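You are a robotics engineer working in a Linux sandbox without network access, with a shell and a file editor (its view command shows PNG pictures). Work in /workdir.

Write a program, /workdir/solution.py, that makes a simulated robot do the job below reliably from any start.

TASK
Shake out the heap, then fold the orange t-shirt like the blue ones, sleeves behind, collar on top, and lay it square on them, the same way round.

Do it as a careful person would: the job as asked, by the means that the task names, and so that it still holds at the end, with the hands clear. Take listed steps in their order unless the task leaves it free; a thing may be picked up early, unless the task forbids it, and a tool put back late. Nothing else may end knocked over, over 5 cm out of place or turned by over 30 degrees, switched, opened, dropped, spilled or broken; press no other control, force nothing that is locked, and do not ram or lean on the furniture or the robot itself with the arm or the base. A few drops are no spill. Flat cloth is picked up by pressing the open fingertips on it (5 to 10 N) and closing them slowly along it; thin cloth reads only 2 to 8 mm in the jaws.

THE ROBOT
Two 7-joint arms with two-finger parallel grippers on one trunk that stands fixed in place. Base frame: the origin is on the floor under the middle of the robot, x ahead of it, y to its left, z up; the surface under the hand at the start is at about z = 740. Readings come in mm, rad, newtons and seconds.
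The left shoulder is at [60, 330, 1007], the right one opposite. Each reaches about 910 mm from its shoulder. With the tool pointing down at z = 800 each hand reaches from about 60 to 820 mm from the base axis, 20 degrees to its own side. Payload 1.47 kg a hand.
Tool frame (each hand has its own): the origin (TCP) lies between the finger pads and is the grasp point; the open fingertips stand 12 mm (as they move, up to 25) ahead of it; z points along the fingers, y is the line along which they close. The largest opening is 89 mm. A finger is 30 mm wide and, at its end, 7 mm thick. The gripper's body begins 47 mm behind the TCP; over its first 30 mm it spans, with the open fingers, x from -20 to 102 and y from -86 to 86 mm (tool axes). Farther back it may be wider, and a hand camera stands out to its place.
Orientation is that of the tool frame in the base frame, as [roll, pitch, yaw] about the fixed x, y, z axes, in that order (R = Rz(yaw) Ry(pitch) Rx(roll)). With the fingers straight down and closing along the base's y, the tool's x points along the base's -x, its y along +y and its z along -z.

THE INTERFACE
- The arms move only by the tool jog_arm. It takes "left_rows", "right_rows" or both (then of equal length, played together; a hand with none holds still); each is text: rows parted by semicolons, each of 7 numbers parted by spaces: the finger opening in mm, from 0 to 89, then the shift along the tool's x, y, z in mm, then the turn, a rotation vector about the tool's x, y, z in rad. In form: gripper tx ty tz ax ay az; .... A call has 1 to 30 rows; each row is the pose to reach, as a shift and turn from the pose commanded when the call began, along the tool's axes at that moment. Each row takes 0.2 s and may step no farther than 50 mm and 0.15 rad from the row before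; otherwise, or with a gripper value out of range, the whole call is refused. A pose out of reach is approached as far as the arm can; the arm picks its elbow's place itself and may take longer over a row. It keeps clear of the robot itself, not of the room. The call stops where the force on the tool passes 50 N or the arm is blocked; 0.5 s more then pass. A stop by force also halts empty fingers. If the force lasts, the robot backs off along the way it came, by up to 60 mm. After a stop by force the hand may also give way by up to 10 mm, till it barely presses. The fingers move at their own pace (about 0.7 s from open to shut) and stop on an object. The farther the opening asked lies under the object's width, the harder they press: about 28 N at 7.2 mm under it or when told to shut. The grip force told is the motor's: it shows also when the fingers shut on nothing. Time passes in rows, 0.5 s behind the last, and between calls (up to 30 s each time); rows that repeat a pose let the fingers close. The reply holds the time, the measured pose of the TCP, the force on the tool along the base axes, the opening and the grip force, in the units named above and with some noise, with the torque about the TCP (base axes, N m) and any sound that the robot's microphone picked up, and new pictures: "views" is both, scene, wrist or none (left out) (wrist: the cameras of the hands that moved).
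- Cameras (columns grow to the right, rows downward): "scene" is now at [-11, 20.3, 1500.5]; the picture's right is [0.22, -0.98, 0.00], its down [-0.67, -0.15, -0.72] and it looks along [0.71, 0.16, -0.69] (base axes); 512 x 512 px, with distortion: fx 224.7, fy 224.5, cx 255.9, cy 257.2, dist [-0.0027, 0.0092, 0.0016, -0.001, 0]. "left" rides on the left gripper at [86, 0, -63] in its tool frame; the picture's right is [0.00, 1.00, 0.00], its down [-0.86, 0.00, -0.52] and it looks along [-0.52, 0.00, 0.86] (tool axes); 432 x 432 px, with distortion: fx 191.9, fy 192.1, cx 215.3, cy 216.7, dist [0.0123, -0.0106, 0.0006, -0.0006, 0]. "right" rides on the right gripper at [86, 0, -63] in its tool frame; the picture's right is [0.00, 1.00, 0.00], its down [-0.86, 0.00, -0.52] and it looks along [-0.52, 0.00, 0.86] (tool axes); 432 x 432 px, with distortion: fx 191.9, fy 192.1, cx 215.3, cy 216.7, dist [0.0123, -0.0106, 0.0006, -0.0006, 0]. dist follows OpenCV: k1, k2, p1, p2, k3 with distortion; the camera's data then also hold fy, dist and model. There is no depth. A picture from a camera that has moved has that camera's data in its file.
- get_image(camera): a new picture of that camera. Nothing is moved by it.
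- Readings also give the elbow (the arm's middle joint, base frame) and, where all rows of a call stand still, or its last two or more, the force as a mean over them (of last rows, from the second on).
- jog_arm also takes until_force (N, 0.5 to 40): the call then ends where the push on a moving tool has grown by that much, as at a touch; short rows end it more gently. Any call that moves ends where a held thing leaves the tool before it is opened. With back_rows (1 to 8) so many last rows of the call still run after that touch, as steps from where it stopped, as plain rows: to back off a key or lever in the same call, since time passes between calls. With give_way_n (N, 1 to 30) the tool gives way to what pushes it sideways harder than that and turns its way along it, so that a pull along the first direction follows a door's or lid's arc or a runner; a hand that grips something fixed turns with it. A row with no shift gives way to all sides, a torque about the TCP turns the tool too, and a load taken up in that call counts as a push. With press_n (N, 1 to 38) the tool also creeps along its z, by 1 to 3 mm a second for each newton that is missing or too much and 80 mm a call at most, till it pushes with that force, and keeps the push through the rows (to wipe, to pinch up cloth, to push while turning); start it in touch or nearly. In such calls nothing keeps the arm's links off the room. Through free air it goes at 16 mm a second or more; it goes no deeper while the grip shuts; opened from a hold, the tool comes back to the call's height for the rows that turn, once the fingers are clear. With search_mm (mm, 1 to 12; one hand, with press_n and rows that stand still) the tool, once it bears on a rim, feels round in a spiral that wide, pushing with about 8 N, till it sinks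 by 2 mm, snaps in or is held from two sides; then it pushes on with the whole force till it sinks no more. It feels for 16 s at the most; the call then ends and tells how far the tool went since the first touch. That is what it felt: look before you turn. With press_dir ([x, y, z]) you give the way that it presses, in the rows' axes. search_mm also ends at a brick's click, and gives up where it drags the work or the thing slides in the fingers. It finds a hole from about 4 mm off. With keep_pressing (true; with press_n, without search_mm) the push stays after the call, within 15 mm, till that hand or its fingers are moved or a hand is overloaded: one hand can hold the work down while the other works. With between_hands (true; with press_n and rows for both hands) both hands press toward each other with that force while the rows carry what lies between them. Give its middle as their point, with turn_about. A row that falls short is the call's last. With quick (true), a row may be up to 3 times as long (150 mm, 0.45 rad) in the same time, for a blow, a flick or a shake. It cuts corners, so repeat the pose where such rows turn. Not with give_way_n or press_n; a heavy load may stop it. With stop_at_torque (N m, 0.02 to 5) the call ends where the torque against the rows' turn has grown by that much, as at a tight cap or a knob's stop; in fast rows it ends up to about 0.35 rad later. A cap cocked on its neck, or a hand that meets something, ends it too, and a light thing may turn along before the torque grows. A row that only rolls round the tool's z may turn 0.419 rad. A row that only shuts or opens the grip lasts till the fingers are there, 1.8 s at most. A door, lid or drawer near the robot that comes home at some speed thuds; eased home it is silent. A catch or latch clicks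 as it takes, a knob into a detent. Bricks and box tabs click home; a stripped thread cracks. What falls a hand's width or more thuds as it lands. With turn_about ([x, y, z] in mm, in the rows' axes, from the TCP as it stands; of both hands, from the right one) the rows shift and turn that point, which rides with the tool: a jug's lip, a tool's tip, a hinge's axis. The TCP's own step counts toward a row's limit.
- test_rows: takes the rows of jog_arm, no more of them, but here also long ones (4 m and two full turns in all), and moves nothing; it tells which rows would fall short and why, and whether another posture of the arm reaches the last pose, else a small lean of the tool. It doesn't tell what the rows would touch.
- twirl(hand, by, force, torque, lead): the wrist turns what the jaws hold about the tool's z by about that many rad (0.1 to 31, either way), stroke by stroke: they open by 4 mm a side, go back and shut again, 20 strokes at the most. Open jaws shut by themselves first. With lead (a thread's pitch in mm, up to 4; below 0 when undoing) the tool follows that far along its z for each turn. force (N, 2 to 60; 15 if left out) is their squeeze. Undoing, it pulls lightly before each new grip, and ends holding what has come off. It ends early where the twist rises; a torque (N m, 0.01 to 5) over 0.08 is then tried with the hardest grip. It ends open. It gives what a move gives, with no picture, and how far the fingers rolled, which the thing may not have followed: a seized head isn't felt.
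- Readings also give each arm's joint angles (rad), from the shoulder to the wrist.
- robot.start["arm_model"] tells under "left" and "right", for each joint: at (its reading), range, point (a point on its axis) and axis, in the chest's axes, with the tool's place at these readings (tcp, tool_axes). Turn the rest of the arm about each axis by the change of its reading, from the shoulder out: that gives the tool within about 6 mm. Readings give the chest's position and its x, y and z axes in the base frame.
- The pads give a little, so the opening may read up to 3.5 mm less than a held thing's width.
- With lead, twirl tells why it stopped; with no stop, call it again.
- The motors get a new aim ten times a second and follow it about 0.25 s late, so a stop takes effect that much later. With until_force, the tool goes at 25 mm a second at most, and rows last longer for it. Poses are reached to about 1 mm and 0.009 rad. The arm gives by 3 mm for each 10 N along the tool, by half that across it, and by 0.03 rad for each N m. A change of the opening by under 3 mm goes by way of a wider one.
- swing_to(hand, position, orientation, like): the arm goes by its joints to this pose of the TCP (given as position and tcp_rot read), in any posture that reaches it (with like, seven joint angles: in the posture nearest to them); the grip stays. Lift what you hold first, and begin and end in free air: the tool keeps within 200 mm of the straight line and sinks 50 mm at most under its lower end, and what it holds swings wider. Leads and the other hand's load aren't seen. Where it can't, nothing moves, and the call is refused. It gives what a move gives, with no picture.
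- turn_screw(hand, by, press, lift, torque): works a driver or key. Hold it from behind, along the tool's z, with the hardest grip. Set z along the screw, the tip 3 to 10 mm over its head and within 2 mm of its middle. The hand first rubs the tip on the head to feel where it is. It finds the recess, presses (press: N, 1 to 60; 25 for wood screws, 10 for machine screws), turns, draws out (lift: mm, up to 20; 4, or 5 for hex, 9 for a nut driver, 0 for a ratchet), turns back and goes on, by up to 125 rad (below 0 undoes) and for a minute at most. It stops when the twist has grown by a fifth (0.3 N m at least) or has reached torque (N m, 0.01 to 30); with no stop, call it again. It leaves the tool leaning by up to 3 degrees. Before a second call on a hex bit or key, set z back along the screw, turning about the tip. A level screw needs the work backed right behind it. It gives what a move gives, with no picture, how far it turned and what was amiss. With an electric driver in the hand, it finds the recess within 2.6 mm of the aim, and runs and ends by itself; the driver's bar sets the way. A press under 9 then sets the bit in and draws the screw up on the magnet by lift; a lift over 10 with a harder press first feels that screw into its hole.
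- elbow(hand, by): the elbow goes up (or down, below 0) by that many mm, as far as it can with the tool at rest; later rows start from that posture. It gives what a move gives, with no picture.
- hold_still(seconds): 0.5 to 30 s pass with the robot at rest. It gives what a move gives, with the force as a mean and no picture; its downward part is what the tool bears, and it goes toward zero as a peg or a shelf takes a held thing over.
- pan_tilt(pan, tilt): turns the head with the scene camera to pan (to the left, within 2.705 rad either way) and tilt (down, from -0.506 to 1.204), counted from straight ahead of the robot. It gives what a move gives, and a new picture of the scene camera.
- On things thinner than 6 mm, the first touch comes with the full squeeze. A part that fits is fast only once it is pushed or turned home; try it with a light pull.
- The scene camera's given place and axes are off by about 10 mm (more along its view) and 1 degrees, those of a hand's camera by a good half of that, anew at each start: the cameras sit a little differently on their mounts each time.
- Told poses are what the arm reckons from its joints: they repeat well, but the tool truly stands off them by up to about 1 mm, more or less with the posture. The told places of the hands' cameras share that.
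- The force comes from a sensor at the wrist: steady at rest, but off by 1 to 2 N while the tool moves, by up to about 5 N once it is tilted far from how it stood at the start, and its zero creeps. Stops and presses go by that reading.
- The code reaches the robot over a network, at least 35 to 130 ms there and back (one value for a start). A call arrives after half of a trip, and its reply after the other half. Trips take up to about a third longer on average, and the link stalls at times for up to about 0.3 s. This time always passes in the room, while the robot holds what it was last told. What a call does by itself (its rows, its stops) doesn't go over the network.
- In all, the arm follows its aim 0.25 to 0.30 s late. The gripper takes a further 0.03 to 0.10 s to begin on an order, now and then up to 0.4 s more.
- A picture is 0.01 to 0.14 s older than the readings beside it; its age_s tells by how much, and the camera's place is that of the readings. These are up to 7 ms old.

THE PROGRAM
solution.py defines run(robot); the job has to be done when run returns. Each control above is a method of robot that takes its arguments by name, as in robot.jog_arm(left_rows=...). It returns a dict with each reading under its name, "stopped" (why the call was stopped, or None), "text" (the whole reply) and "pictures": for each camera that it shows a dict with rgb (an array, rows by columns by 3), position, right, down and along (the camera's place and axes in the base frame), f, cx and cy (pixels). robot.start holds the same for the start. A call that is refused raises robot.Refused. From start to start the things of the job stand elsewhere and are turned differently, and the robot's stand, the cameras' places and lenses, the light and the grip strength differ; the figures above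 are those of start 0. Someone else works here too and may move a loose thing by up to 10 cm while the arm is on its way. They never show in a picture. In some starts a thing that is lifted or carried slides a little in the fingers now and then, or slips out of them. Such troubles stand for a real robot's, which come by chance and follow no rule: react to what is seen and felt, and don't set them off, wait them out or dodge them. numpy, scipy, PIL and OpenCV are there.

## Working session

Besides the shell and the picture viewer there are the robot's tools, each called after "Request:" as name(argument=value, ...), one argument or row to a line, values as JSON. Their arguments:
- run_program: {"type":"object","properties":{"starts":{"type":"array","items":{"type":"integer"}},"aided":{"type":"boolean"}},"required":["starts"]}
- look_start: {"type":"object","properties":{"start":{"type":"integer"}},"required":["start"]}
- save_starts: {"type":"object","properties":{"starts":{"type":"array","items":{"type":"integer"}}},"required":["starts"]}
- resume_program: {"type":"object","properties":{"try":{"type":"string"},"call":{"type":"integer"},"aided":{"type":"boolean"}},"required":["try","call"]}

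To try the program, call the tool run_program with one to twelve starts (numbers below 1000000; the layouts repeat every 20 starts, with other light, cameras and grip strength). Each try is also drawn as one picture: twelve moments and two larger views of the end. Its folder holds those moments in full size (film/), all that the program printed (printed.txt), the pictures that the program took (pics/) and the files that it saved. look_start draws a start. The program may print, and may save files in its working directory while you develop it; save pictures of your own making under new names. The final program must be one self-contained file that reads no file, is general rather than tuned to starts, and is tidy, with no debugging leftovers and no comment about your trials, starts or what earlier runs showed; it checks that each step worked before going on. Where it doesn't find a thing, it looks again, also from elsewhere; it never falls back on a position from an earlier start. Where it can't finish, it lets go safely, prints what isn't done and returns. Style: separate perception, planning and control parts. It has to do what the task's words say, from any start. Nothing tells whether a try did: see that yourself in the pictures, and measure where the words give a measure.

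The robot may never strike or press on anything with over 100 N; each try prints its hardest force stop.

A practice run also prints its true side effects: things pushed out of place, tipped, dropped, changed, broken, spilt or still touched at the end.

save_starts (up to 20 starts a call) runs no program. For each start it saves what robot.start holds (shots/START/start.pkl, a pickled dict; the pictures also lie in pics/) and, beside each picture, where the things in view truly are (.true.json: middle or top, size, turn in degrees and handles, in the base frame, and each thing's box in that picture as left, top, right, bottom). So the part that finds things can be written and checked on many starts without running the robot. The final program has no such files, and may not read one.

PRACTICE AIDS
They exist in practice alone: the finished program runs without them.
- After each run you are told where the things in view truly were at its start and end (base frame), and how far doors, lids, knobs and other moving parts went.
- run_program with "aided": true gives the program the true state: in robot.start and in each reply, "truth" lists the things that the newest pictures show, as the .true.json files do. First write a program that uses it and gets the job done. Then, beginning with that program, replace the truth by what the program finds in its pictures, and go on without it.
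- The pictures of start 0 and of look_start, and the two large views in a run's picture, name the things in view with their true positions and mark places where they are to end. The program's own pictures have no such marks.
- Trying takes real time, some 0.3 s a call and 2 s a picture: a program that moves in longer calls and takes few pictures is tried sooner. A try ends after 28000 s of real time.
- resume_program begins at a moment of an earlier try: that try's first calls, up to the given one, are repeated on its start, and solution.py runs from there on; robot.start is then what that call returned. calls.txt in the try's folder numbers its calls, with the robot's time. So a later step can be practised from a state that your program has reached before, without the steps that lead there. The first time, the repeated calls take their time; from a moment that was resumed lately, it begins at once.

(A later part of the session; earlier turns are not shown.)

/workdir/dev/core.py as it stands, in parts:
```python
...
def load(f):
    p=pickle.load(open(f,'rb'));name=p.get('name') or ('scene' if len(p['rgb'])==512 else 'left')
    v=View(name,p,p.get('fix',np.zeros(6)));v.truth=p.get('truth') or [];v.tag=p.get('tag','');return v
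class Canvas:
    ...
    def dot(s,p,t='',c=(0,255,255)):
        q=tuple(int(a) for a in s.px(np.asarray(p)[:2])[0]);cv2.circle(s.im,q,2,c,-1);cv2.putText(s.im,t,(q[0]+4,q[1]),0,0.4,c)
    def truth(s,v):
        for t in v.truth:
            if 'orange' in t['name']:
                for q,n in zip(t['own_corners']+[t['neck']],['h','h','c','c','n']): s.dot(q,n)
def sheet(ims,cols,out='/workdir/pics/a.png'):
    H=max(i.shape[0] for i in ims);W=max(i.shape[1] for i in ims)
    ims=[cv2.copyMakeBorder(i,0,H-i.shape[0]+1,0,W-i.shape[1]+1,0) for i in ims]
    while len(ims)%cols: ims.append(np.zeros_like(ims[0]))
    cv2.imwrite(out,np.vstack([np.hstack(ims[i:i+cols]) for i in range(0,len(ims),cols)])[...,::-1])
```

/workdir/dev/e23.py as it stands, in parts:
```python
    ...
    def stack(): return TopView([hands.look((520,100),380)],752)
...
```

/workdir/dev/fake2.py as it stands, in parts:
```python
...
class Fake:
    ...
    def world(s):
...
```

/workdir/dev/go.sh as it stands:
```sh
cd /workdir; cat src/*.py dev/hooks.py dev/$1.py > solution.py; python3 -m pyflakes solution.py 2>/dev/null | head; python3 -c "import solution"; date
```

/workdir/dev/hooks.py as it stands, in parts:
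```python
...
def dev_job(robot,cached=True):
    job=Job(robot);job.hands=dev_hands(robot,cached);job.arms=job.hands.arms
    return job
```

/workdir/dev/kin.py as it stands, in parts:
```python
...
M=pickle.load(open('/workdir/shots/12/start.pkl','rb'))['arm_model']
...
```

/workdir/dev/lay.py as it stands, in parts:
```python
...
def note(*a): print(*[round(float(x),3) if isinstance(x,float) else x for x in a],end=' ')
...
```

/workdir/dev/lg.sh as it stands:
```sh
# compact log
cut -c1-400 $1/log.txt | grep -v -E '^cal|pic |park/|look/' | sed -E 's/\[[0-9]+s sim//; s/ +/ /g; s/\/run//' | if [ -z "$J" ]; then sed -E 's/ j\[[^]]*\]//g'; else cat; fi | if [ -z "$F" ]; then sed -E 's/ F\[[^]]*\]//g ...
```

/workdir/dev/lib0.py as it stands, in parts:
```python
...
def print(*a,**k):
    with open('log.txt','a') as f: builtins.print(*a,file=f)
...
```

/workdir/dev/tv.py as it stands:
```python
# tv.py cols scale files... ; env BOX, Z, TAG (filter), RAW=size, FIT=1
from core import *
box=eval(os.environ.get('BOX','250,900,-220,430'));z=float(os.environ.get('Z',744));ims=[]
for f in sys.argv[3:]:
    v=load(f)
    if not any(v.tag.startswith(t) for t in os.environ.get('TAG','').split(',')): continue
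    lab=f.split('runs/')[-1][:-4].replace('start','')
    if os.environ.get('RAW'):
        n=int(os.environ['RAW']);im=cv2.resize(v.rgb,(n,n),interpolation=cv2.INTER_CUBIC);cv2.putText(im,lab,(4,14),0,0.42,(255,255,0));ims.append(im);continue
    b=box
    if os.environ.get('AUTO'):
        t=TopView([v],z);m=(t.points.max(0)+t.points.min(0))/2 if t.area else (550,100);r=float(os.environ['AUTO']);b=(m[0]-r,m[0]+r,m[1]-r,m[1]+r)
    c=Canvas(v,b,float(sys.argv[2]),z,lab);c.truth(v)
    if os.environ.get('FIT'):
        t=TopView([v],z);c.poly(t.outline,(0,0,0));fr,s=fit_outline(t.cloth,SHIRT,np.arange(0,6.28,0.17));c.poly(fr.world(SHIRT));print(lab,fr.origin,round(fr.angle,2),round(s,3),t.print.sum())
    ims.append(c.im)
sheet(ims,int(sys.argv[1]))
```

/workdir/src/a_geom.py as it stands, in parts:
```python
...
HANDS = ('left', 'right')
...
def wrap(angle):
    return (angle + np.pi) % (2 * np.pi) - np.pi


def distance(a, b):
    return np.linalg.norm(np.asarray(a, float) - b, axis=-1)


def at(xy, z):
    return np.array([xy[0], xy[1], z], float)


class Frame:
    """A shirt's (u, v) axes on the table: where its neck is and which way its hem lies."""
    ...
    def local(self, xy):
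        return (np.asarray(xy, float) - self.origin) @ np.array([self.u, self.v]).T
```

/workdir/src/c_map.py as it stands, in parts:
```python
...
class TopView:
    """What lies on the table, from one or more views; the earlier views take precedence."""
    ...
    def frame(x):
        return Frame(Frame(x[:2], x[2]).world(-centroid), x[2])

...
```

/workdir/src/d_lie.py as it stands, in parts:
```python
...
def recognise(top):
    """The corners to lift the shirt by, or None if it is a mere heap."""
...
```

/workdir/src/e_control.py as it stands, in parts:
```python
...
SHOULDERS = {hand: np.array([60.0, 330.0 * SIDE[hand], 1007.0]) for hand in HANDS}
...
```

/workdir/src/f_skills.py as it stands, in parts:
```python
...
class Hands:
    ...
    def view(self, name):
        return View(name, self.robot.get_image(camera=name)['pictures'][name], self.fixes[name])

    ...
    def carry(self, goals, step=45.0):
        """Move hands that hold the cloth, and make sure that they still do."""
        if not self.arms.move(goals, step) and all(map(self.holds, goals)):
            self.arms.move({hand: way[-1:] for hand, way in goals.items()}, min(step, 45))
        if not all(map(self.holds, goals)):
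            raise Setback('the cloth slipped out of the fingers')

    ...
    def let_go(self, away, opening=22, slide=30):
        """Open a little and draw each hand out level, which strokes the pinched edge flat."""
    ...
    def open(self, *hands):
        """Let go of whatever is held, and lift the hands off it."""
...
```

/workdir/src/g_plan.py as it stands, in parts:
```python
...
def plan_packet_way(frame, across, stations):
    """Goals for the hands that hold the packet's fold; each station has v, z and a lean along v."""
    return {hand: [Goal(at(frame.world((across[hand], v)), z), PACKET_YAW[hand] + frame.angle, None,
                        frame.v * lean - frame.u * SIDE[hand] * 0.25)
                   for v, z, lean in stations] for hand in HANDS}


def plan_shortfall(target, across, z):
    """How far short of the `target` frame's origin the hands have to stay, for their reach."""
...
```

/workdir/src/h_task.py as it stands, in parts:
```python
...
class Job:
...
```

View /workdir/pics/a.png

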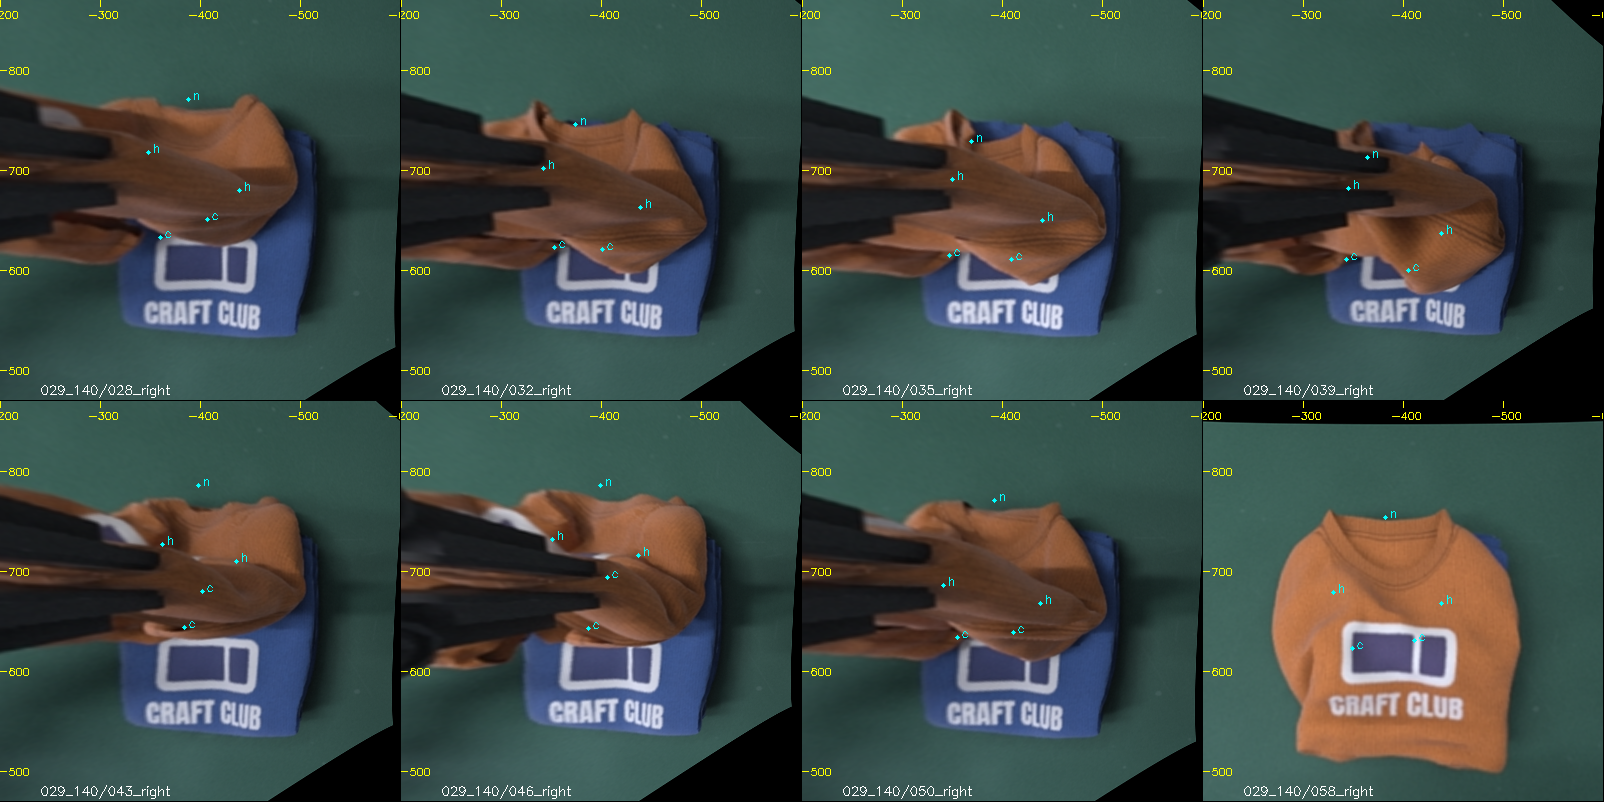

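```bash
cd /workdir; cat > dev/e25.py <<'E'
OVER,SINK=55,30
def lay_on(self, pile, packet, across):
    half, hang = packet.length / 2, packet.length - 4
    target = Frame(pile.frame.world((0, pile.length / 2)), wrap(pile.frame.angle + np.pi))
    way=lambda *st: plan_packet_way(target, across, [(v, pile.top + up, lean) for v, up, lean in st])
    note('short',plan_shortfall(Frame(target.world((0, half + OVER)), target.angle), across, pile.top + hang))
    def neck(tag):
        self.hands.view('right');e=self.hands.robot.tee
        note(tag,'neck',np.round(target.local(e['neck'][:2])),'z',e['neck'][2]-pile.top,'hem,cuffs',np.round(target.local(np.array(e['own_corners'])[:,:2])).ravel())
    self.hands.carry(way((half+OVER-40,hang+30,0),(half+OVER,hang+25,0),(half+OVER,hang-SINK,0)),step=30)
    neck('hang')
    self.hands.carry(way((half-30,hang-SINK-15,0),(half-0.5*hang,0.58*hang,0)),step=25)
    neck('mid')
    self.hands.carry(way((53 - half, 45, 0.2), (26 - half, 24, 0.28)), step=25)
    self.hands.let_go({hand: -target.v for hand in HANDS}, opening=30, slide=40)
    self.hands.open(*HANDS)
Job.lay_on=lay_on
def run(robot):
    job=dev_job(robot);job.stack(Frame((391.4,87.5),0.041))
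E
sh dev/go.sh e25
```

```text
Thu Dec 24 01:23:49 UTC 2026
```

Request:
resume_program(
  try="022_start147",
  call=108,
  aided=true,
)

```text
start 147: the program ran to its end; ended at 223 s after 37 calls; force stops 0; side effects: none; picture: runs/030_start147/film.png
truly, at the start (base frame, mm): orange club t-shirt middle [505.0, 71.0, 777.0], its own corners (two of the hem, then the upper outer ends) [[517.0, 3.0, 742.0], [487.0, 48.0, 742.0], [495.0, 181.0, 741.0], [568.0, 57.0, 745.0]], the middle of its top edge [512.0, 107.0, 797.0], 16% lying open; folded club t-shirt middle [485.0, -415.0, 771.0], turned -78.0 degrees; folded club t-shirt middle [493.0, -405.0, 750.0], turned -80.0 degrees
truly, at the end (base frame, mm): orange club t-shirt middle [462.0, -409.0, 796.0], its own corners (two of the hem, then the upper outer ends) [[514.0, -391.0, 785.0], [564.0, -438.0, 786.0], [511.0, -389.0, 794.0], [441.0, -380.0, 783.0]], the middle of its top edge [595.0, -392.0, 783.0], 28% lying open; folded club t-shirt middle [493.0, -405.0, 750.0], turned -80.0 degrees
```

```bash
cd /workdir; r=runs/030_start147; J=1 sh dev/lg.sh $r | tail -14; cd dev; TAG=neck,look/stack BOX=320,720,-600,-200 Z=790 python3 tv.py 3 0.8 ../$r/*right.pkl; python3 -c "
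from core import *
print(load(sorted(glob.glob('../$r/*.pkl'))[-1]).truth)"
```

```text
20 191.1] pinch_once/pinch/pick_up l:[643, 170, 811] w54.7 j[ 0.1 1. 0.2 1. -0.1 1.5 -1.3]
22 193.2] pinch_once/pinch/pick_up l:[643, 167, 751] w54.7 j[ 0.1 1. 0.2 1. -0.1 1.4 -1.3]
23 195.3] pinch_once/pinch/pick_up l:[617, 166, 750] w6.1 j[ 0.1 0.9 0.2 1.2 -0.1 1.3 -1.3]
24 199.1] pick_up/stack l:[421, 165, 1032] w5.1 j[-0.1 -0.4 0.3 2.2 0.4 1.3 -1.5] r:[425, 17, 1033] w4.4 j[ 0.3 -0.1 0.4 1.9 0.2 1.2 2.1]
NOTE short 0
25 204.9] lay_on/stack l:[642, -303, 994] w5.1 j[ 0.6 1. 0.5 0.9 -0.3 0.6 -0.5] r:[671, -449, 996] w4.4 j[-0.2 0.7 -0.1 0.9 0.3 1.7 1.1]
NOTE hang neck [ -0. 167.] z -23.395 hem,cuffs [ 19. 135. -34. 164. 8. 140. 17. 133.]
27 208.1] lay_on/stack l:[465, -338, 919] w4.8 j[ 0.8 0.9 0.4 0.9 -0.3 1. -0.3] r:[495, -483, 921] w4.4 j[-0.3 0.1 -0.2 2. 0.2 1.2 0.8]
NOTE mid neck [-14. 140.] z -28.395 hem,cuffs [ 22. 66. -40. 100. 12. 44. 38. -15.]
29 210.5] lay_on/stack l:[364, -358, 799] w4.8 j[ 1.1 0.9 0.3 1.2 -0.6 0.8 0.2] r:[394, -503, 801] w4.4 j[-0.4 -0. -0.3 2.6 0.6 0.7 0.2]
30 212.9] let_go/lay_on/stack l:[316, -366, 841] w30.0 j[ 1.1 0.9 0.3 1.2 -0.6 0.9 0.2] r:[344, -513, 845] w29.6 j[-0.5 -0.3 -0.3 2.6 0.4 0.8 0.3]
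31 214.3] open/lay_on/stack l:[315, -365, 894] w40.1 j[ 1.1 0.8 0.3 1.1 -0.6 1. 0.2] r:[344, -512, 899] w39.5 j[-0.5 -0.4 -0.3 2.6 0.3 1. 0.4]
32 215.4] open/lay_on/stack l:[315, -367, 896] w40.1 j[ 1.1 0.8 0.3 1.1 -0.6 1. 0.2] r:[344, -512, 900] w39.5 j[-0.5 -0.4 -0.3 2.6 0.3 1. 0.4]
NOTE final [ -7.5 -3.4 -2.5 246.6] 0.02 213.687 250.022 0.955 1230
[{'name': 'orange club t-shirt', 'centre': [462.0, -409.0, 796.0], 'corners': [[338.0, -336.0, 806.0], [379.0, -528.0, 807.0], [600.0, -483.0, 794.0], [547.0, -291.0, 791.0]], 'top_z': 823.0, 'own_corners': [[514.0, -391.0, 785.0], [564.0, -438.0, 786.0], [511.0, -389.0, 794.0], [441.0, -380.0, 783.0]], 'lies_open': 0.28, 'neck': [595.0, -392.0, 783.0]}, {'name': 'folded club t-shirt', 'centre': [485.0, -415.0, 771.0], 'size': [215.0, 244.0, 21.0], 'yaw': -78.0, 'tilt': 0, 'foot_top_z': [761.0, 781.0]}, {'name': 'folded club t-shirt', 'centre': [493.0, -405.0, 750.0], 'size': [215.0, 244.0, 21.0], 'yaw': -80.0, 'tilt': 0, 'foot_top_z': [738.0, 762.0]}]
```

View /workdir/pics/a.png

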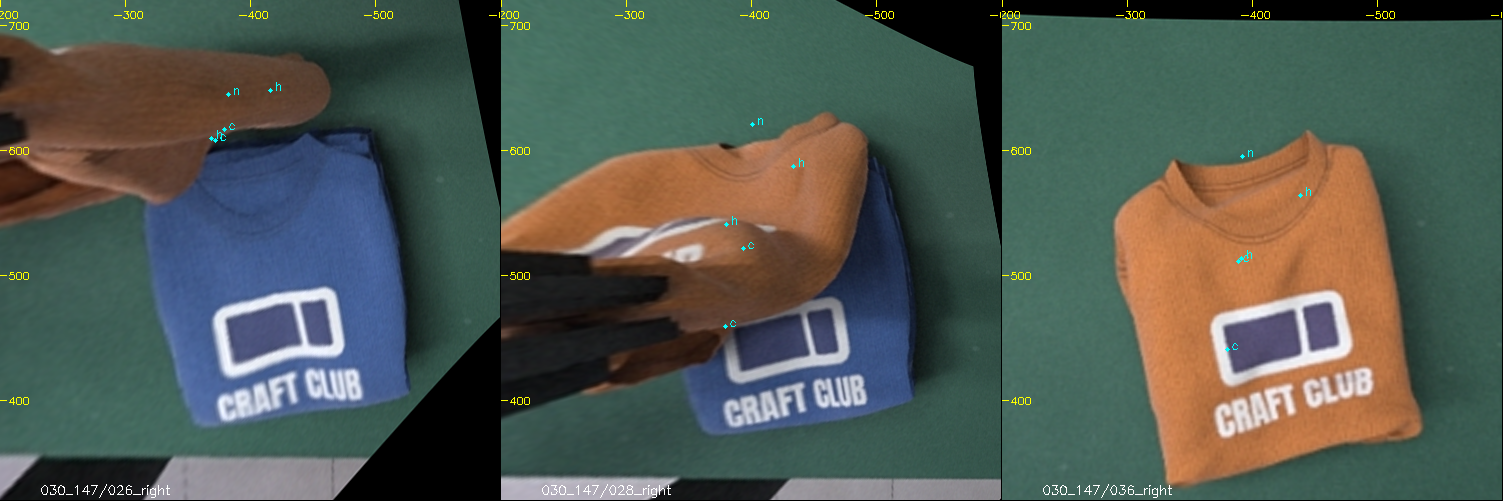

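```bash
ls /workdir/runs/030_start147 /workdir/runs/030_start147/film
```

```text
/workdir/runs/030_start147:
004_scene.pkl
006_right.pkl
009_right.pkl
012_left.pkl
015_right.pkl
021_left.pkl
026_right.pkl
028_right.pkl
036_right.pkl
calls.txt
film
film.png
log.txt
pics
printed.txt
solution.py

/workdir/runs/030_start147/film:
00_166s.png
01_168s.png
02_168s.png
03_171s.png
04_171s.png
05_180s.png
06_180s.png
07_190s.png
08_205s.png
09_218s.png
10_218s.png
11_223s.png
```

View /workdir/runs/030_start147/film.png

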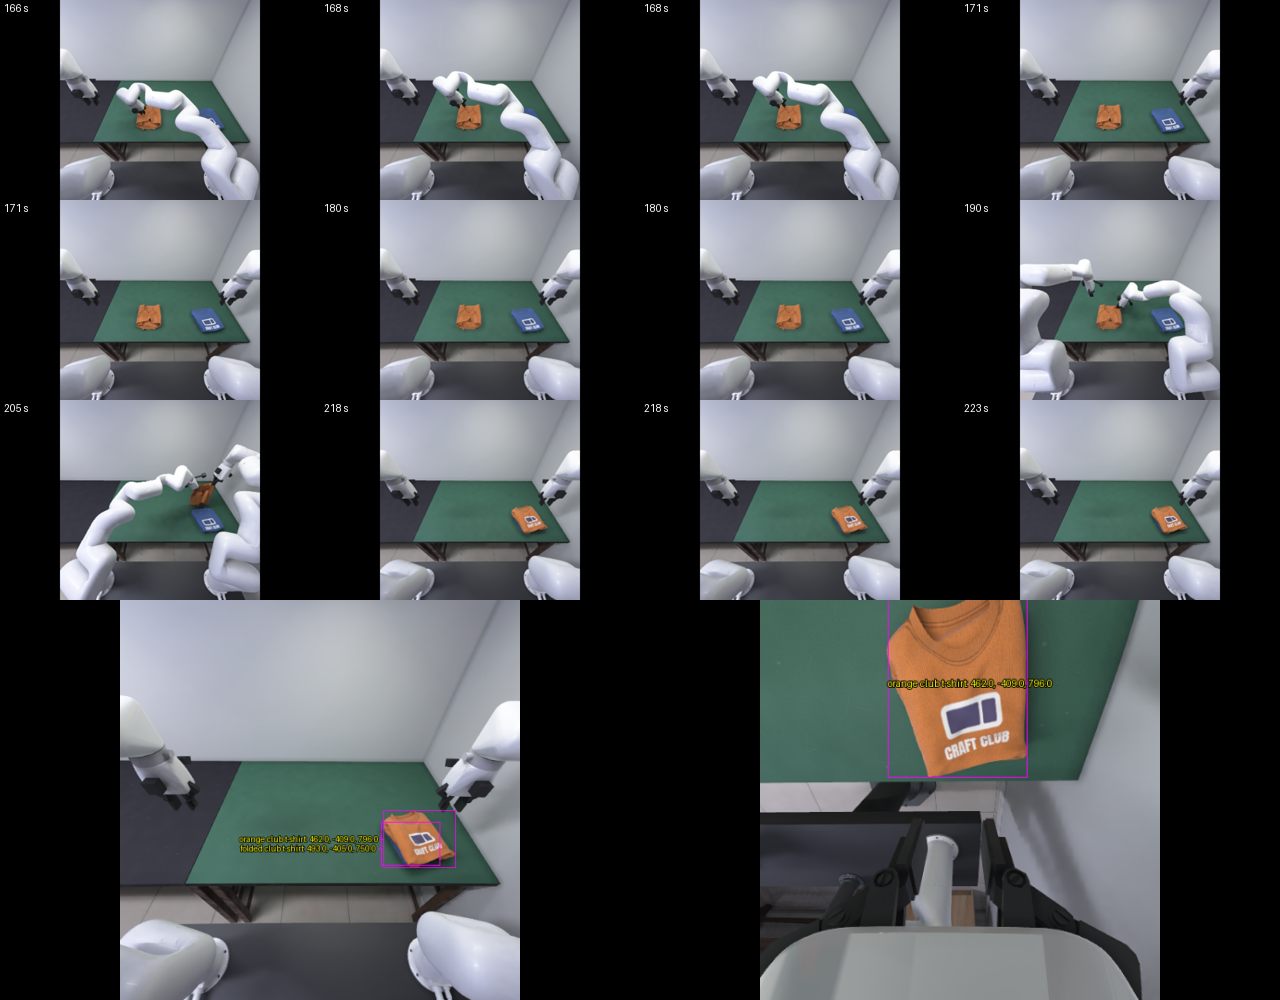

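```bash
cd /workdir/dev; cat > piles.py <<'E'
from core import *
import json
def true_piles():
    out={}
    for i in range(20):
        t=sum([json.load(open(f))['things'] for f in glob.glob(f'/workdir/shots/{i}/pics/*.true.json')],[])
        P=[q for q in t if 'folded' in q['name']]
        if not P:
            for f in glob.glob(f'/workdir/runs/*start1?{i%10}/*.pkl'):
                if int(f.split('start')[1][:3])%20==i: P+=[q for q in load(f).truth if 'folded' in q['name']]
                if len(P)>1: break
        P.sort(key=lambda q:-q['centre'][2]);out[i]=[Frame(p['centre'][:2],np.radians(p['yaw']+90)) for p in (P[0],P[-1])]
    return out
if __name__=='__main__':
  for i,(T,L) in true_piles().items():
    d=lambda a,b,o=55:distance(at(T.world((76+a,125+o-b)),1005),SHOULDERS['left'])
    def first(f):
        for t in range(0,400,4):
            if f(t): return t
    R=900
    print(i,T.origin,round(np.degrees(T.angle)),'lower',T.local(L.origin),round(np.degrees(L.angle-T.angle)),'d',round(d(0,0)),round(d(0,0,30)),'u only',first(lambda t:d(t,0)<R),'v only',first(lambda t:d(0,t)<R),'max y',T.world([(107,122),(107,-122)])[:,1].max().round(),'near x',T.world((0,-122))[0].round(),'u after v to 410',first(lambda t:d(t,max(0,(T.world((0,-122))[0]-410)/T.v[0]))<R))
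E
python3 piles.py; grep -h '^cal' ../runs/022*/log.txt | cut -c1-50; cat kin.py; python3 -c "
import kin;print(kin.M['right']['range'])"
```

```text
0 [ 642. -403.] -2 lower [0.2 6. ] -1 d 1012 993 u only 204 v only 152 max y -292.0 near x 520.0 u after v to 410 44
1 [ 623. -328.] 20 lower [4.2 9. ] -2 d 880 866 u only 0 v only 0 max y -186.0 near x 508.0 u after v to 410 0
2 [ 542. -481.] 17 lower [7.5 9.6] -2 d 932 922 u only 40 v only 84 max y -343.0 near x 425.0 u after v to 410 32
3 [ 610. -345.] 28 lower [2.1 6.8] -1 d 853 843 u only 0 v only 0 max y -193.0 near x 502.0 u after v to 410 0
4 [ 649. -477.] -19 lower [1. 6.] -2 d 1116 1093 u only None v only 252 max y -336.0 near x 534.0 u after v to 410 264
5 [ 654. -297.] 31 lower [1.7 6.9] -1 d 850 840 u only 0 v only 0 max y -142.0 near x 549.0 u after v to 410 0
6 [ 484. -407.] 6 lower [ 4.9 10.6] -2 d 876 861 u only 0 v only 0 max y -288.0 near x 363.0 u after v to 410 0
7 [ 485. -415.] 12 lower [8.1 9.9] -2 d 862 850 u only 0 v only 0 max y -285.0 near x 366.0 u after v to 410 0
8 [ 496. -298.] -14 lower [-3.2  8. ] -1 d 868 846 u only 0 v only 0 max y -165.0 near x 378.0 u after v to 410 0
9 [ 629. -395.] -14 lower [-3.4  7. ] -2 d 1031 1009 u only None v only 156 max y -262.0 near x 511.0 u after v to 410 88
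10 [ 606. -380.] -10 lower [-5.9  7.1] -1 d 993 972 u only 208 v only 116 max y -253.0 near x 486.0 u after v to 410 56
11 [ 499. -374.] -24 lower [4.3 4.7] -1 d 950 928 u only 152 v only 56 max y -227.0 near x 388.0 u after v to 410 152
12 [ 468. -341.] 6 lower [ 5.9 10.7] -1 d 817 802 u only 0 v only 0 max y -222.0 near x 347.0 u after v to 410 0
13 [ 654. -325.] -3 lower [-0.7  6. ] -2 d 975 955 u only 152 v only 96 max y -212.0 near x 532.0 u after v to 410 0
14 [ 619. -405.] 6 lower [5.  9.6] -1 d 971 954 u only 104 v only 112 max y -286.0 near x 498.0 u after v to 410 20
15 [ 605. -436.] -6 lower [-4.3  6.5] -1 d 1019 1000 u only 224 v only 160 max y -317.0 near x 484.0 u after v to 410 100
16 [ 565. -374.] -12 lower [-4.6  7.1] -1 d 965 944 u only 140 v only 80 max y -244.0 near x 446.0 u after v to 410 68
17 [ 575. -312.] -15 lower [-3.3  7.1] -1 d 938 916 u only 100 v only 44 max y -177.0 near x 457.0 u after v to 410 0
18 [ 510. -322.] -20 lower [1.5 6.9] -1 d 910 888 u only 28 v only 12 max y -180.0 near x 395.0 u after v to 410 28
19 [ 500. -377.] -23 lower [3.3 5.1] -2 d 951 928 u only 144 v only 60 max y -231.0 near x 388.0 u after v to 410 144
cal [ 295.4 1092.6 -696.3  504.6] {'left': array([
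cal [ 296.8 1094.1 -693.6  503.2] {'left': array([
cal [ 296.  1088.2 -692.7  503.9] {'left': array([
cal [ 295.9 1091.  -692.5  503.6] {'left': array([
cal [ 295.  1090.2 -693.3  504.2] {'left': array([
cal [ 296.2 1095.5 -696.6  504.8] {'left': array([
cal [ 296.5 1085.6 -692.2  499.5] {'left': array([
cal [ 296.2 1096.8 -694.3  504.3] {'left': array([
cal [ 297.7 1093.4 -692.4  505.3] {'left': array([
cal [ 296.4 1091.1 -694.9  503.4] {'left': array([
cal [ 295.7 1093.6 -695.5  502.6] {'left': array([
cal [ 295.7 1091.1 -692.1  504.9] {'left': array([
from core import *
M=pickle.load(open('/workdir/shots/12/start.pkl','rb'))['arm_model']
def fk(h,q):
    m=M[h];R=Rotation.identity();t=np.zeros(3)
    for a,p,d in zip(m['axis'],m['point'],np.array(q)-m['at']):
        r=Rotation.from_rotvec(unit(a)*d);t=R.apply(np.array(p)-r.apply(p))+t;R=R*r
    T=R*Rotation.from_matrix(np.array(m['tool_axes']).T)
    return R.apply(m['tcp'])+t+[0,0,1007]+T.apply([0,0,25]),T
def ik(h,p,R,q,n=60):
    q=np.array(q,float)
    def err(q):
        a,T=fk(h,q);return np.r_[(p-a)/300,(R*T.inv()).as_rotvec()]
    for _ in range(n):
        e=err(q)
        if np.linalg.norm(e)<1e-4: break
        J=np.array([(e-err(q+1e-5*d))/1e-5 for d in np.eye(7)]).T
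        dq=J.T@np.linalg.solve(J@J.T+1e-3*np.eye(6),e);q+=dq/max(1,abs(dq).max()/0.2)
    return q,np.linalg.norm(err(q))
if __name__=='__main__':
    np.set_printoptions(precision=2)
    for z in (760,800,900,1000):
        for d in (250,300,350,400,450,500,550,600):
            q=[0,-0.3,0,2.2,0,1,0];r=[]
            for l in (0,0.2,0.4,0.6,0.8):
                q,e=ik('left',np.array([60+d,330,z]),Rotation.from_rotvec([0,-l,0])*Rotation.from_euler('z',np.pi)*DOWNWARD,q);r.append(f'{q[5]:5.2f}/{q[3]:.1f}' if e<1e-3 else '   x    ')
            print(z,d,*r)
[[-3.05433, 3.05433], [-2.02458, 2.05949], [-3.05433, 3.05433], [-0.05236, 3.15905], [-3.05433, 3.05433], [-1.65806, 3.10669], [-3.05433, 3.05433]]
```

```bash
cd /workdir; for r in runs/022*; do echo "== $r"; grep -E 'NOTE|tighten' $r/log.txt | sed -E 's/\[[0-9]+s sim//; s/ j\[[^]]*\]//g; s/ F\[[^]]*\]//g; s/array//g; s/ +/ /g' | cut -c1-170; tail -1 $r/log.txt | grep -oE '^[0-9]+ \[[0-9]+s sim [0-9.]+'; done
```

```text
== runs/022_start140
NOTE lie None 32496.0
49 61.7] tighten/shake_and_lay/spread l:[468, 432, 1148] w2.0 r:[469, -149, 1149] w2.4
NOTE lie Lie(kind='cuffs', corners=[([ 710.7, -149.5]), ([431.6, 261.6])]) 115576.0
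64 86.5] tighten/shake_and_lay/spread l:[470, 397, 1189] w2.0 r:[467, -114, 1188] w4.8 stopped in row 11 (right hand): the force on the tool changed by as much as was ask
NOTE lie Lie(kind='hem', corners=[([450.4, -57.2]), ([409.5, 287. ])]) 136084.0
79 113.4] tighten/hang_by_hem/spread l:[499, 282, 1259] w2.0 r:[499, -83, 1258] w2.0 stopped in row 8 (right hand): the force on the tool changed by as much as was asked;
NOTE hem 364.434
NOTE laid [424. 71.8] 0.068 0.92 11.633 0
NOTE half [414.4 52.5] 0.069 253.506
NOTE side [209.5 120. ]
NOTE side [-163.6 120. ]
NOTE pile [ 756. -403.7] 3.114 [210.3 233.4 776.3] packet [ 3.8 -1.4] 0.0 224.847 256.904 0.97
NOTE short 72 128
NOTE SETBACK far
131 [1038s sim 195.6
== runs/022_start141
NOTE lie None 31788.0
53 67.1] tighten/shake_and_lay/spread l:[469, 357, 1149] w3.5 r:[468, -65, 1148] w1.6 stopped in row 5 (right hand): the force on the tool changed by as much as was asked
NOTE lie Lie(kind='hem', corners=[([773.7, 371.1]), ([779.6, -18. ])]) 122752.0
89 133.3] tighten/shake_and_lay/spread l:[469, 419, 1149] w2.3 r:[467, -124, 1148] w2.0 stopped in row 16 (right hand): the force on the tool changed by as much as was as
NOTE lie Lie(kind='hem', corners=[([472.2, 220. ]), ([743., 420.])]) 98696.0
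105 168.5] tighten/hang_by_hem/spread l:[500, 318, 1257] w2.0 r:[499, -111, 1258] w2.0
NOTE hem 428.732
106 170.4] tighten/shake_and_lay/spread l:[499, 336, 1257] w2.0 r:[498, -127, 1257] w2.0 stopped in row 5 (left hand): the force on the tool changed by as much as was ask
NOTE lie Lie(kind='cuffs', corners=[([819. , -0.2]), ([382. , 24.2])]) 155280.0
146 245.7] tighten/shake_and_lay/spread l:[467, 388, 1150] w5.1 r:[468, -93, 1149] w2.0 stopped in row 11 (left hand): the force on the tool changed by as much as was ask
NOTE SETBACK the shirt does not shake out
151 [1385s sim 258.3
== runs/022_start142
NOTE lie None 32372.0
49 63.0] tighten/shake_and_lay/spread l:[470, 432, 1148] w2.3 r:[467, -150, 1147] w2.3
NOTE lie Lie(kind='cuffs', corners=[([ 732.7, -151.1]), ([406.1, 289.2])]) 123520.0
64 91.8] tighten/shake_and_lay/spread l:[468, 421, 1189] w3.4 r:[467, -140, 1187] w2.3 stopped in row 15 (left hand): the force on the tool changed by as much as was aske
NOTE lie Lie(kind='hem', corners=[([380.8, -41.2]), ([367.7, 301. ])]) 140664.0
79 119.3] tighten/hang_by_hem/spread l:[500, 277, 1260] w2.3 r:[500, -79, 1258] w2.3 stopped in row 7 (right hand): the force on the tool changed by as much as was asked;
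NOTE hem 356.392
NOTE laid [402.7 76.2] 0.054 0.949 17.386 0
NOTE half [396.7 63. ] 0.024 251.628
NOTE side [209.4 120. ]
NOTE side [-198.6 120. ]
NOTE pile [ 647.9 -446.6] -2.854 [207.2 229.7 775. ] packet [-3.8 -1.7] -0.01 210.537 255.239 0.959
NOTE short 0 126
== runs/022_start143
NOTE lie None 31764.0
NOTE SETBACK the cloth is not where it was
49 [319s sim 60.5
== runs/022_start144
NOTE lie None 32440.0
50 66.7] tighten/shake_and_lay/spread l:[469, 432, 1147] w2.3 r:[469, -149, 1148] w2.3
NOTE lie Lie(kind='cuffs', corners=[([ 739.6, -140.8]), ([372.9, 271.5])]) 130472.0
65 94.7] tighten/shake_and_lay/spread l:[470, 425, 1190] w2.0 r:[468, -143, 1187] w2.3 stopped in row 15 (right hand): the force on the tool changed by as much as was ask
NOTE lie Lie(kind='hem', corners=[([382. , -30.5]), ([378.4, 319.2])]) 138468.0
80 121.7] tighten/hang_by_hem/spread l:[500, 282, 1260] w2.0 r:[499, -81, 1258] w2.6 stopped in row 8 (right hand): the force on the tool changed by as much as was asked;
NOTE hem 363.207
NOTE laid [397.8 63. ] 0.083 0.946 25.604 0
NOTE half [392.2 59.5] 0.096 261.579
NOTE side [208.2 120. ]
NOTE SETBACK the hand could not get over the cloth
106 [832s sim 167.5
== runs/022_start145
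NOTE lie None 32232.0
49 60.6] tighten/shake_and_lay/spread l:[468, 476, 1148] w2.4 r:[468, -105, 1148] w1.9
NOTE lie Lie(kind='cuffs', corners=[([727.9, -52.9]), ([441.5, 384.4])]) 114608.0
64 89.9] tighten/shake_and_lay/spread l:[468, 453, 1189] w2.4 r:[467, -85, 1186] w1.9 stopped in row 13 (left hand): the force on the tool changed by as much as was asked
NOTE lie Lie(kind='hem', corners=[([396., 39.]), ([409., 382.])]) 140276.0
79 122.3] tighten/hang_by_hem/spread l:[500, 321, 1259] w1.9 r:[500, -33, 1256] w2.4 stopped in row 8 (left hand): the force on the tool changed by as much as was asked; 
NOTE hem 353.982
NOTE laid [392.3 115. ] 0.065 0.951 34.957 0
NOTE half [386.9 109.5] 0.05 256.811
NOTE side [241.8 120. ]
NOTE side [-180. 120.]
NOTE SETBACK the pile is nowhere to be seen
115 [922s sim 180.6
== runs/022_start146
NOTE lie None 32000.0
50 61.7] tighten/shake_and_lay/spread l:[469, 431, 1148] w2.3 r:[468, -149, 1149] w2.7 stopped in row 17 (left hand): the force on the tool changed by as much as was aske
NOTE lie Lie(kind='cuffs', corners=[([ 715.6, -167.7]), ([478. , 283.5])]) 101480.0
65 89.8] tighten/shake_and_lay/spread l:[468, 429, 1188] w0.0 r:[469, -149, 1191] w2.3
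NOTE SETBACK the cloth slipped out of the fingers
69 [606s sim 100.9
== runs/022_start147
NOTE lie None 31716.0
49 60.1] tighten/shake_and_lay/spread l:[470, 432, 1147] w2.9 r:[470, -150, 1148] w2.5
NOTE lie Lie(kind='cuffs', corners=[([ 720.1, -154.2]), ([430.1, 273.5])]) 109540.0
64 89.5] tighten/shake_and_lay/spread l:[469, 407, 1189] w2.5 r:[469, -126, 1188] w2.5 stopped in row 13 (left hand): the force on the tool changed by as much as was aske
NOTE lie Lie(kind='hem', corners=[([441.5, -50. ]), ([417.5, 293. ])]) 131352.0
79 118.3] tighten/hang_by_hem/spread l:[498, 277, 1259] w2.1 r:[499, -77, 1257] w1.5 stopped in row 7 (left hand): the force on the tool changed by as much as was asked; 
NOTE hem 354.384
NOTE laid [400.4 91.5] 0.019 0.945 27.742 0
NOTE half [391.4 87.5] 0.041 259.262
NOTE side [195.2 120. ]
NOTE side [-191.3 120. ]
NOTE pile [ 593.6 -390. ] -2.938 [208.2 231.1 776.4] packet [-0.1 4.4] -0.01 217.289 254.421 0.957
NOTE short 0 128
NOTE final [[ 0.3 -9.6]
136 [1035s sim 209.1
== runs/022_start148
NOTE lie None 31692.0
49 64.2] tighten/shake_and_lay/spread l:[469, 429, 1148] w2.0 r:[468, -102, 1147] w2.9 stopped in row 15 (left hand): the force on the tool changed by as much as was aske
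NOTE lie Lie(kind='hem', corners=[([ 765., -105.]), ([492.7, 118. ])]) 105360.0
64 92.9] tighten/hang_by_hem/spread l:[500, 312, 1258] w2.9 r:[498, -67, 1254] w4.0 stopped in row 9 (left hand): the force on the tool changed by as much as was asked; t
NOTE hem 378.428
NOTE laid [434.6 57.5] 0.158 0.808 33.242 0
NOTE laid [434.7 59.5] 0.153 0.808 34.58 0
NOTE laid [427.3 54. ] 0.163 0.809 37.31 0
NOTE laid [425.6 63.5] 0.14 0.827 34.24 0
NOTE laid [429.5 80.1] 0.102 0.824 30.0 0
95 153.2] tighten/shake_and_lay/lay_face_down l:[499, 310, 1258] w2.9 r:[493, -74, 1253] w3.5 stopped in row 7 (right hand): the force on the tool changed by as much as w
NOTE SETBACK the shirt does not lie flat
100 [1028s sim 167.1
== runs/022_start149
NOTE lie None 31636.0
50 63.3] tighten/shake_and_lay/spread l:[469, 421, 1147] w2.5 r:[467, -139, 1148] w2.5 stopped in row 17 (left hand): the force on the tool changed by as much as was aske
NOTE lie Lie(kind='hem', corners=[([450.7, 234. ]), ([732. , 405.2])]) 108408.0
NOTE SETBACK the cloth slipped out of the fingers
66 [467s sim 93.3
== runs/022_start151
NOTE lie None 32124.0
49 60.8] tighten/shake_and_lay/spread l:[468, 433, 1148] w1.8 r:[468, -150, 1147] w2.4 stopped in row 17 (right hand): the force on the tool changed by as much as was ask
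NOTE lie Lie(kind='cuffs', corners=[([377.2, 18. ]), ([741.1, 404.7])]) 125344.0
64 87.2] tighten/shake_and_lay/spread l:[469, 418, 1188] w2.4 r:[469, -140, 1187] w2.1 stopped in row 15 (right hand): the force on the tool changed by as much as was ask
NOTE lie Lie(kind='hem', corners=[([379.5, -22.5]), ([393.5, 318.5])]) 134696.0
79 115.9] tighten/hang_by_hem/spread l:[499, 278, 1259] w2.1 r:[499, -80, 1257] w2.4 stopped in row 8 (left hand): the force on the tool changed by as much as was asked; 
NOTE hem 357.538
NOTE laid [390.5 88. ] 0.027 0.931 28.512 0
NOTE half [385.5 84.5] 0.029 257.285
NOTE side [185.5 120. ]
NOTE side [-187. 120.]
NOTE pile [ 602.3 -420. ] 2.704 [210.8 232.1 776.1] packet [-15.5 5. ] -0.03 252.114 253.937 0.944
NOTE short 0 133
== runs/022_start157
NOTE lie None 32472.0
50 60.0] tighten/shake_and_lay/spread l:[470, 444, 1148] w2.0 r:[470, -139, 1147] w2.0
NOTE lie Lie(kind='cuffs', corners=[([ 709.7, -149.9]), ([406.3, 277.4])]) 117084.0
65 89.0] tighten/shake_and_lay/spread l:[469, 419, 1189] w2.0 r:[468, -115, 1188] w3.2 stopped in row 13 (right hand): the force on the tool changed by as much as was ask
NOTE lie Lie(kind='hem', corners=[([426.4, -37.2]), ([410.4, 317.6])]) 135932.0
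80 118.6] tighten/hang_by_hem/spread l:[499, 295, 1259] w2.0 r:[500, -73, 1259] w2.8 stopped in row 9 (right hand): the force on the tool changed by as much as was asked;
NOTE hem 368.59
NOTE laid [398.6 91. ] 0.048 0.946 26.727 0
NOTE half [393.4 88. ] 0.048 263.33
NOTE side [204. 120.]
NOTE SETBACK the hand could not get over the cloth
105 [812s sim 160.8
```

```bash
cd /workdir/dev; TAG=look/survey BOX=230,880,-230,520 python3 - <<'E'
from core import *
ims=[]
for r in sorted(glob.glob('../runs/022*')):
    fs=[f for f in sorted(glob.glob(r+'/*.pkl')) if load(f).tag.startswith('look/survey')][1:]
    for f in fs:
        v=load(f);c=Canvas(v,(230,880,-230,520),2.5,744,f.split('start')[-1][:-4]);c.truth(v)
        lie=recognise(TopView([v]))
        if lie:
            for q in lie.corners: c.dot(q,lie.kind[0].upper(),(255,255,255))
        ims.append(c.im)
sheet(ims,6)
E
```

```text
(no output)
```

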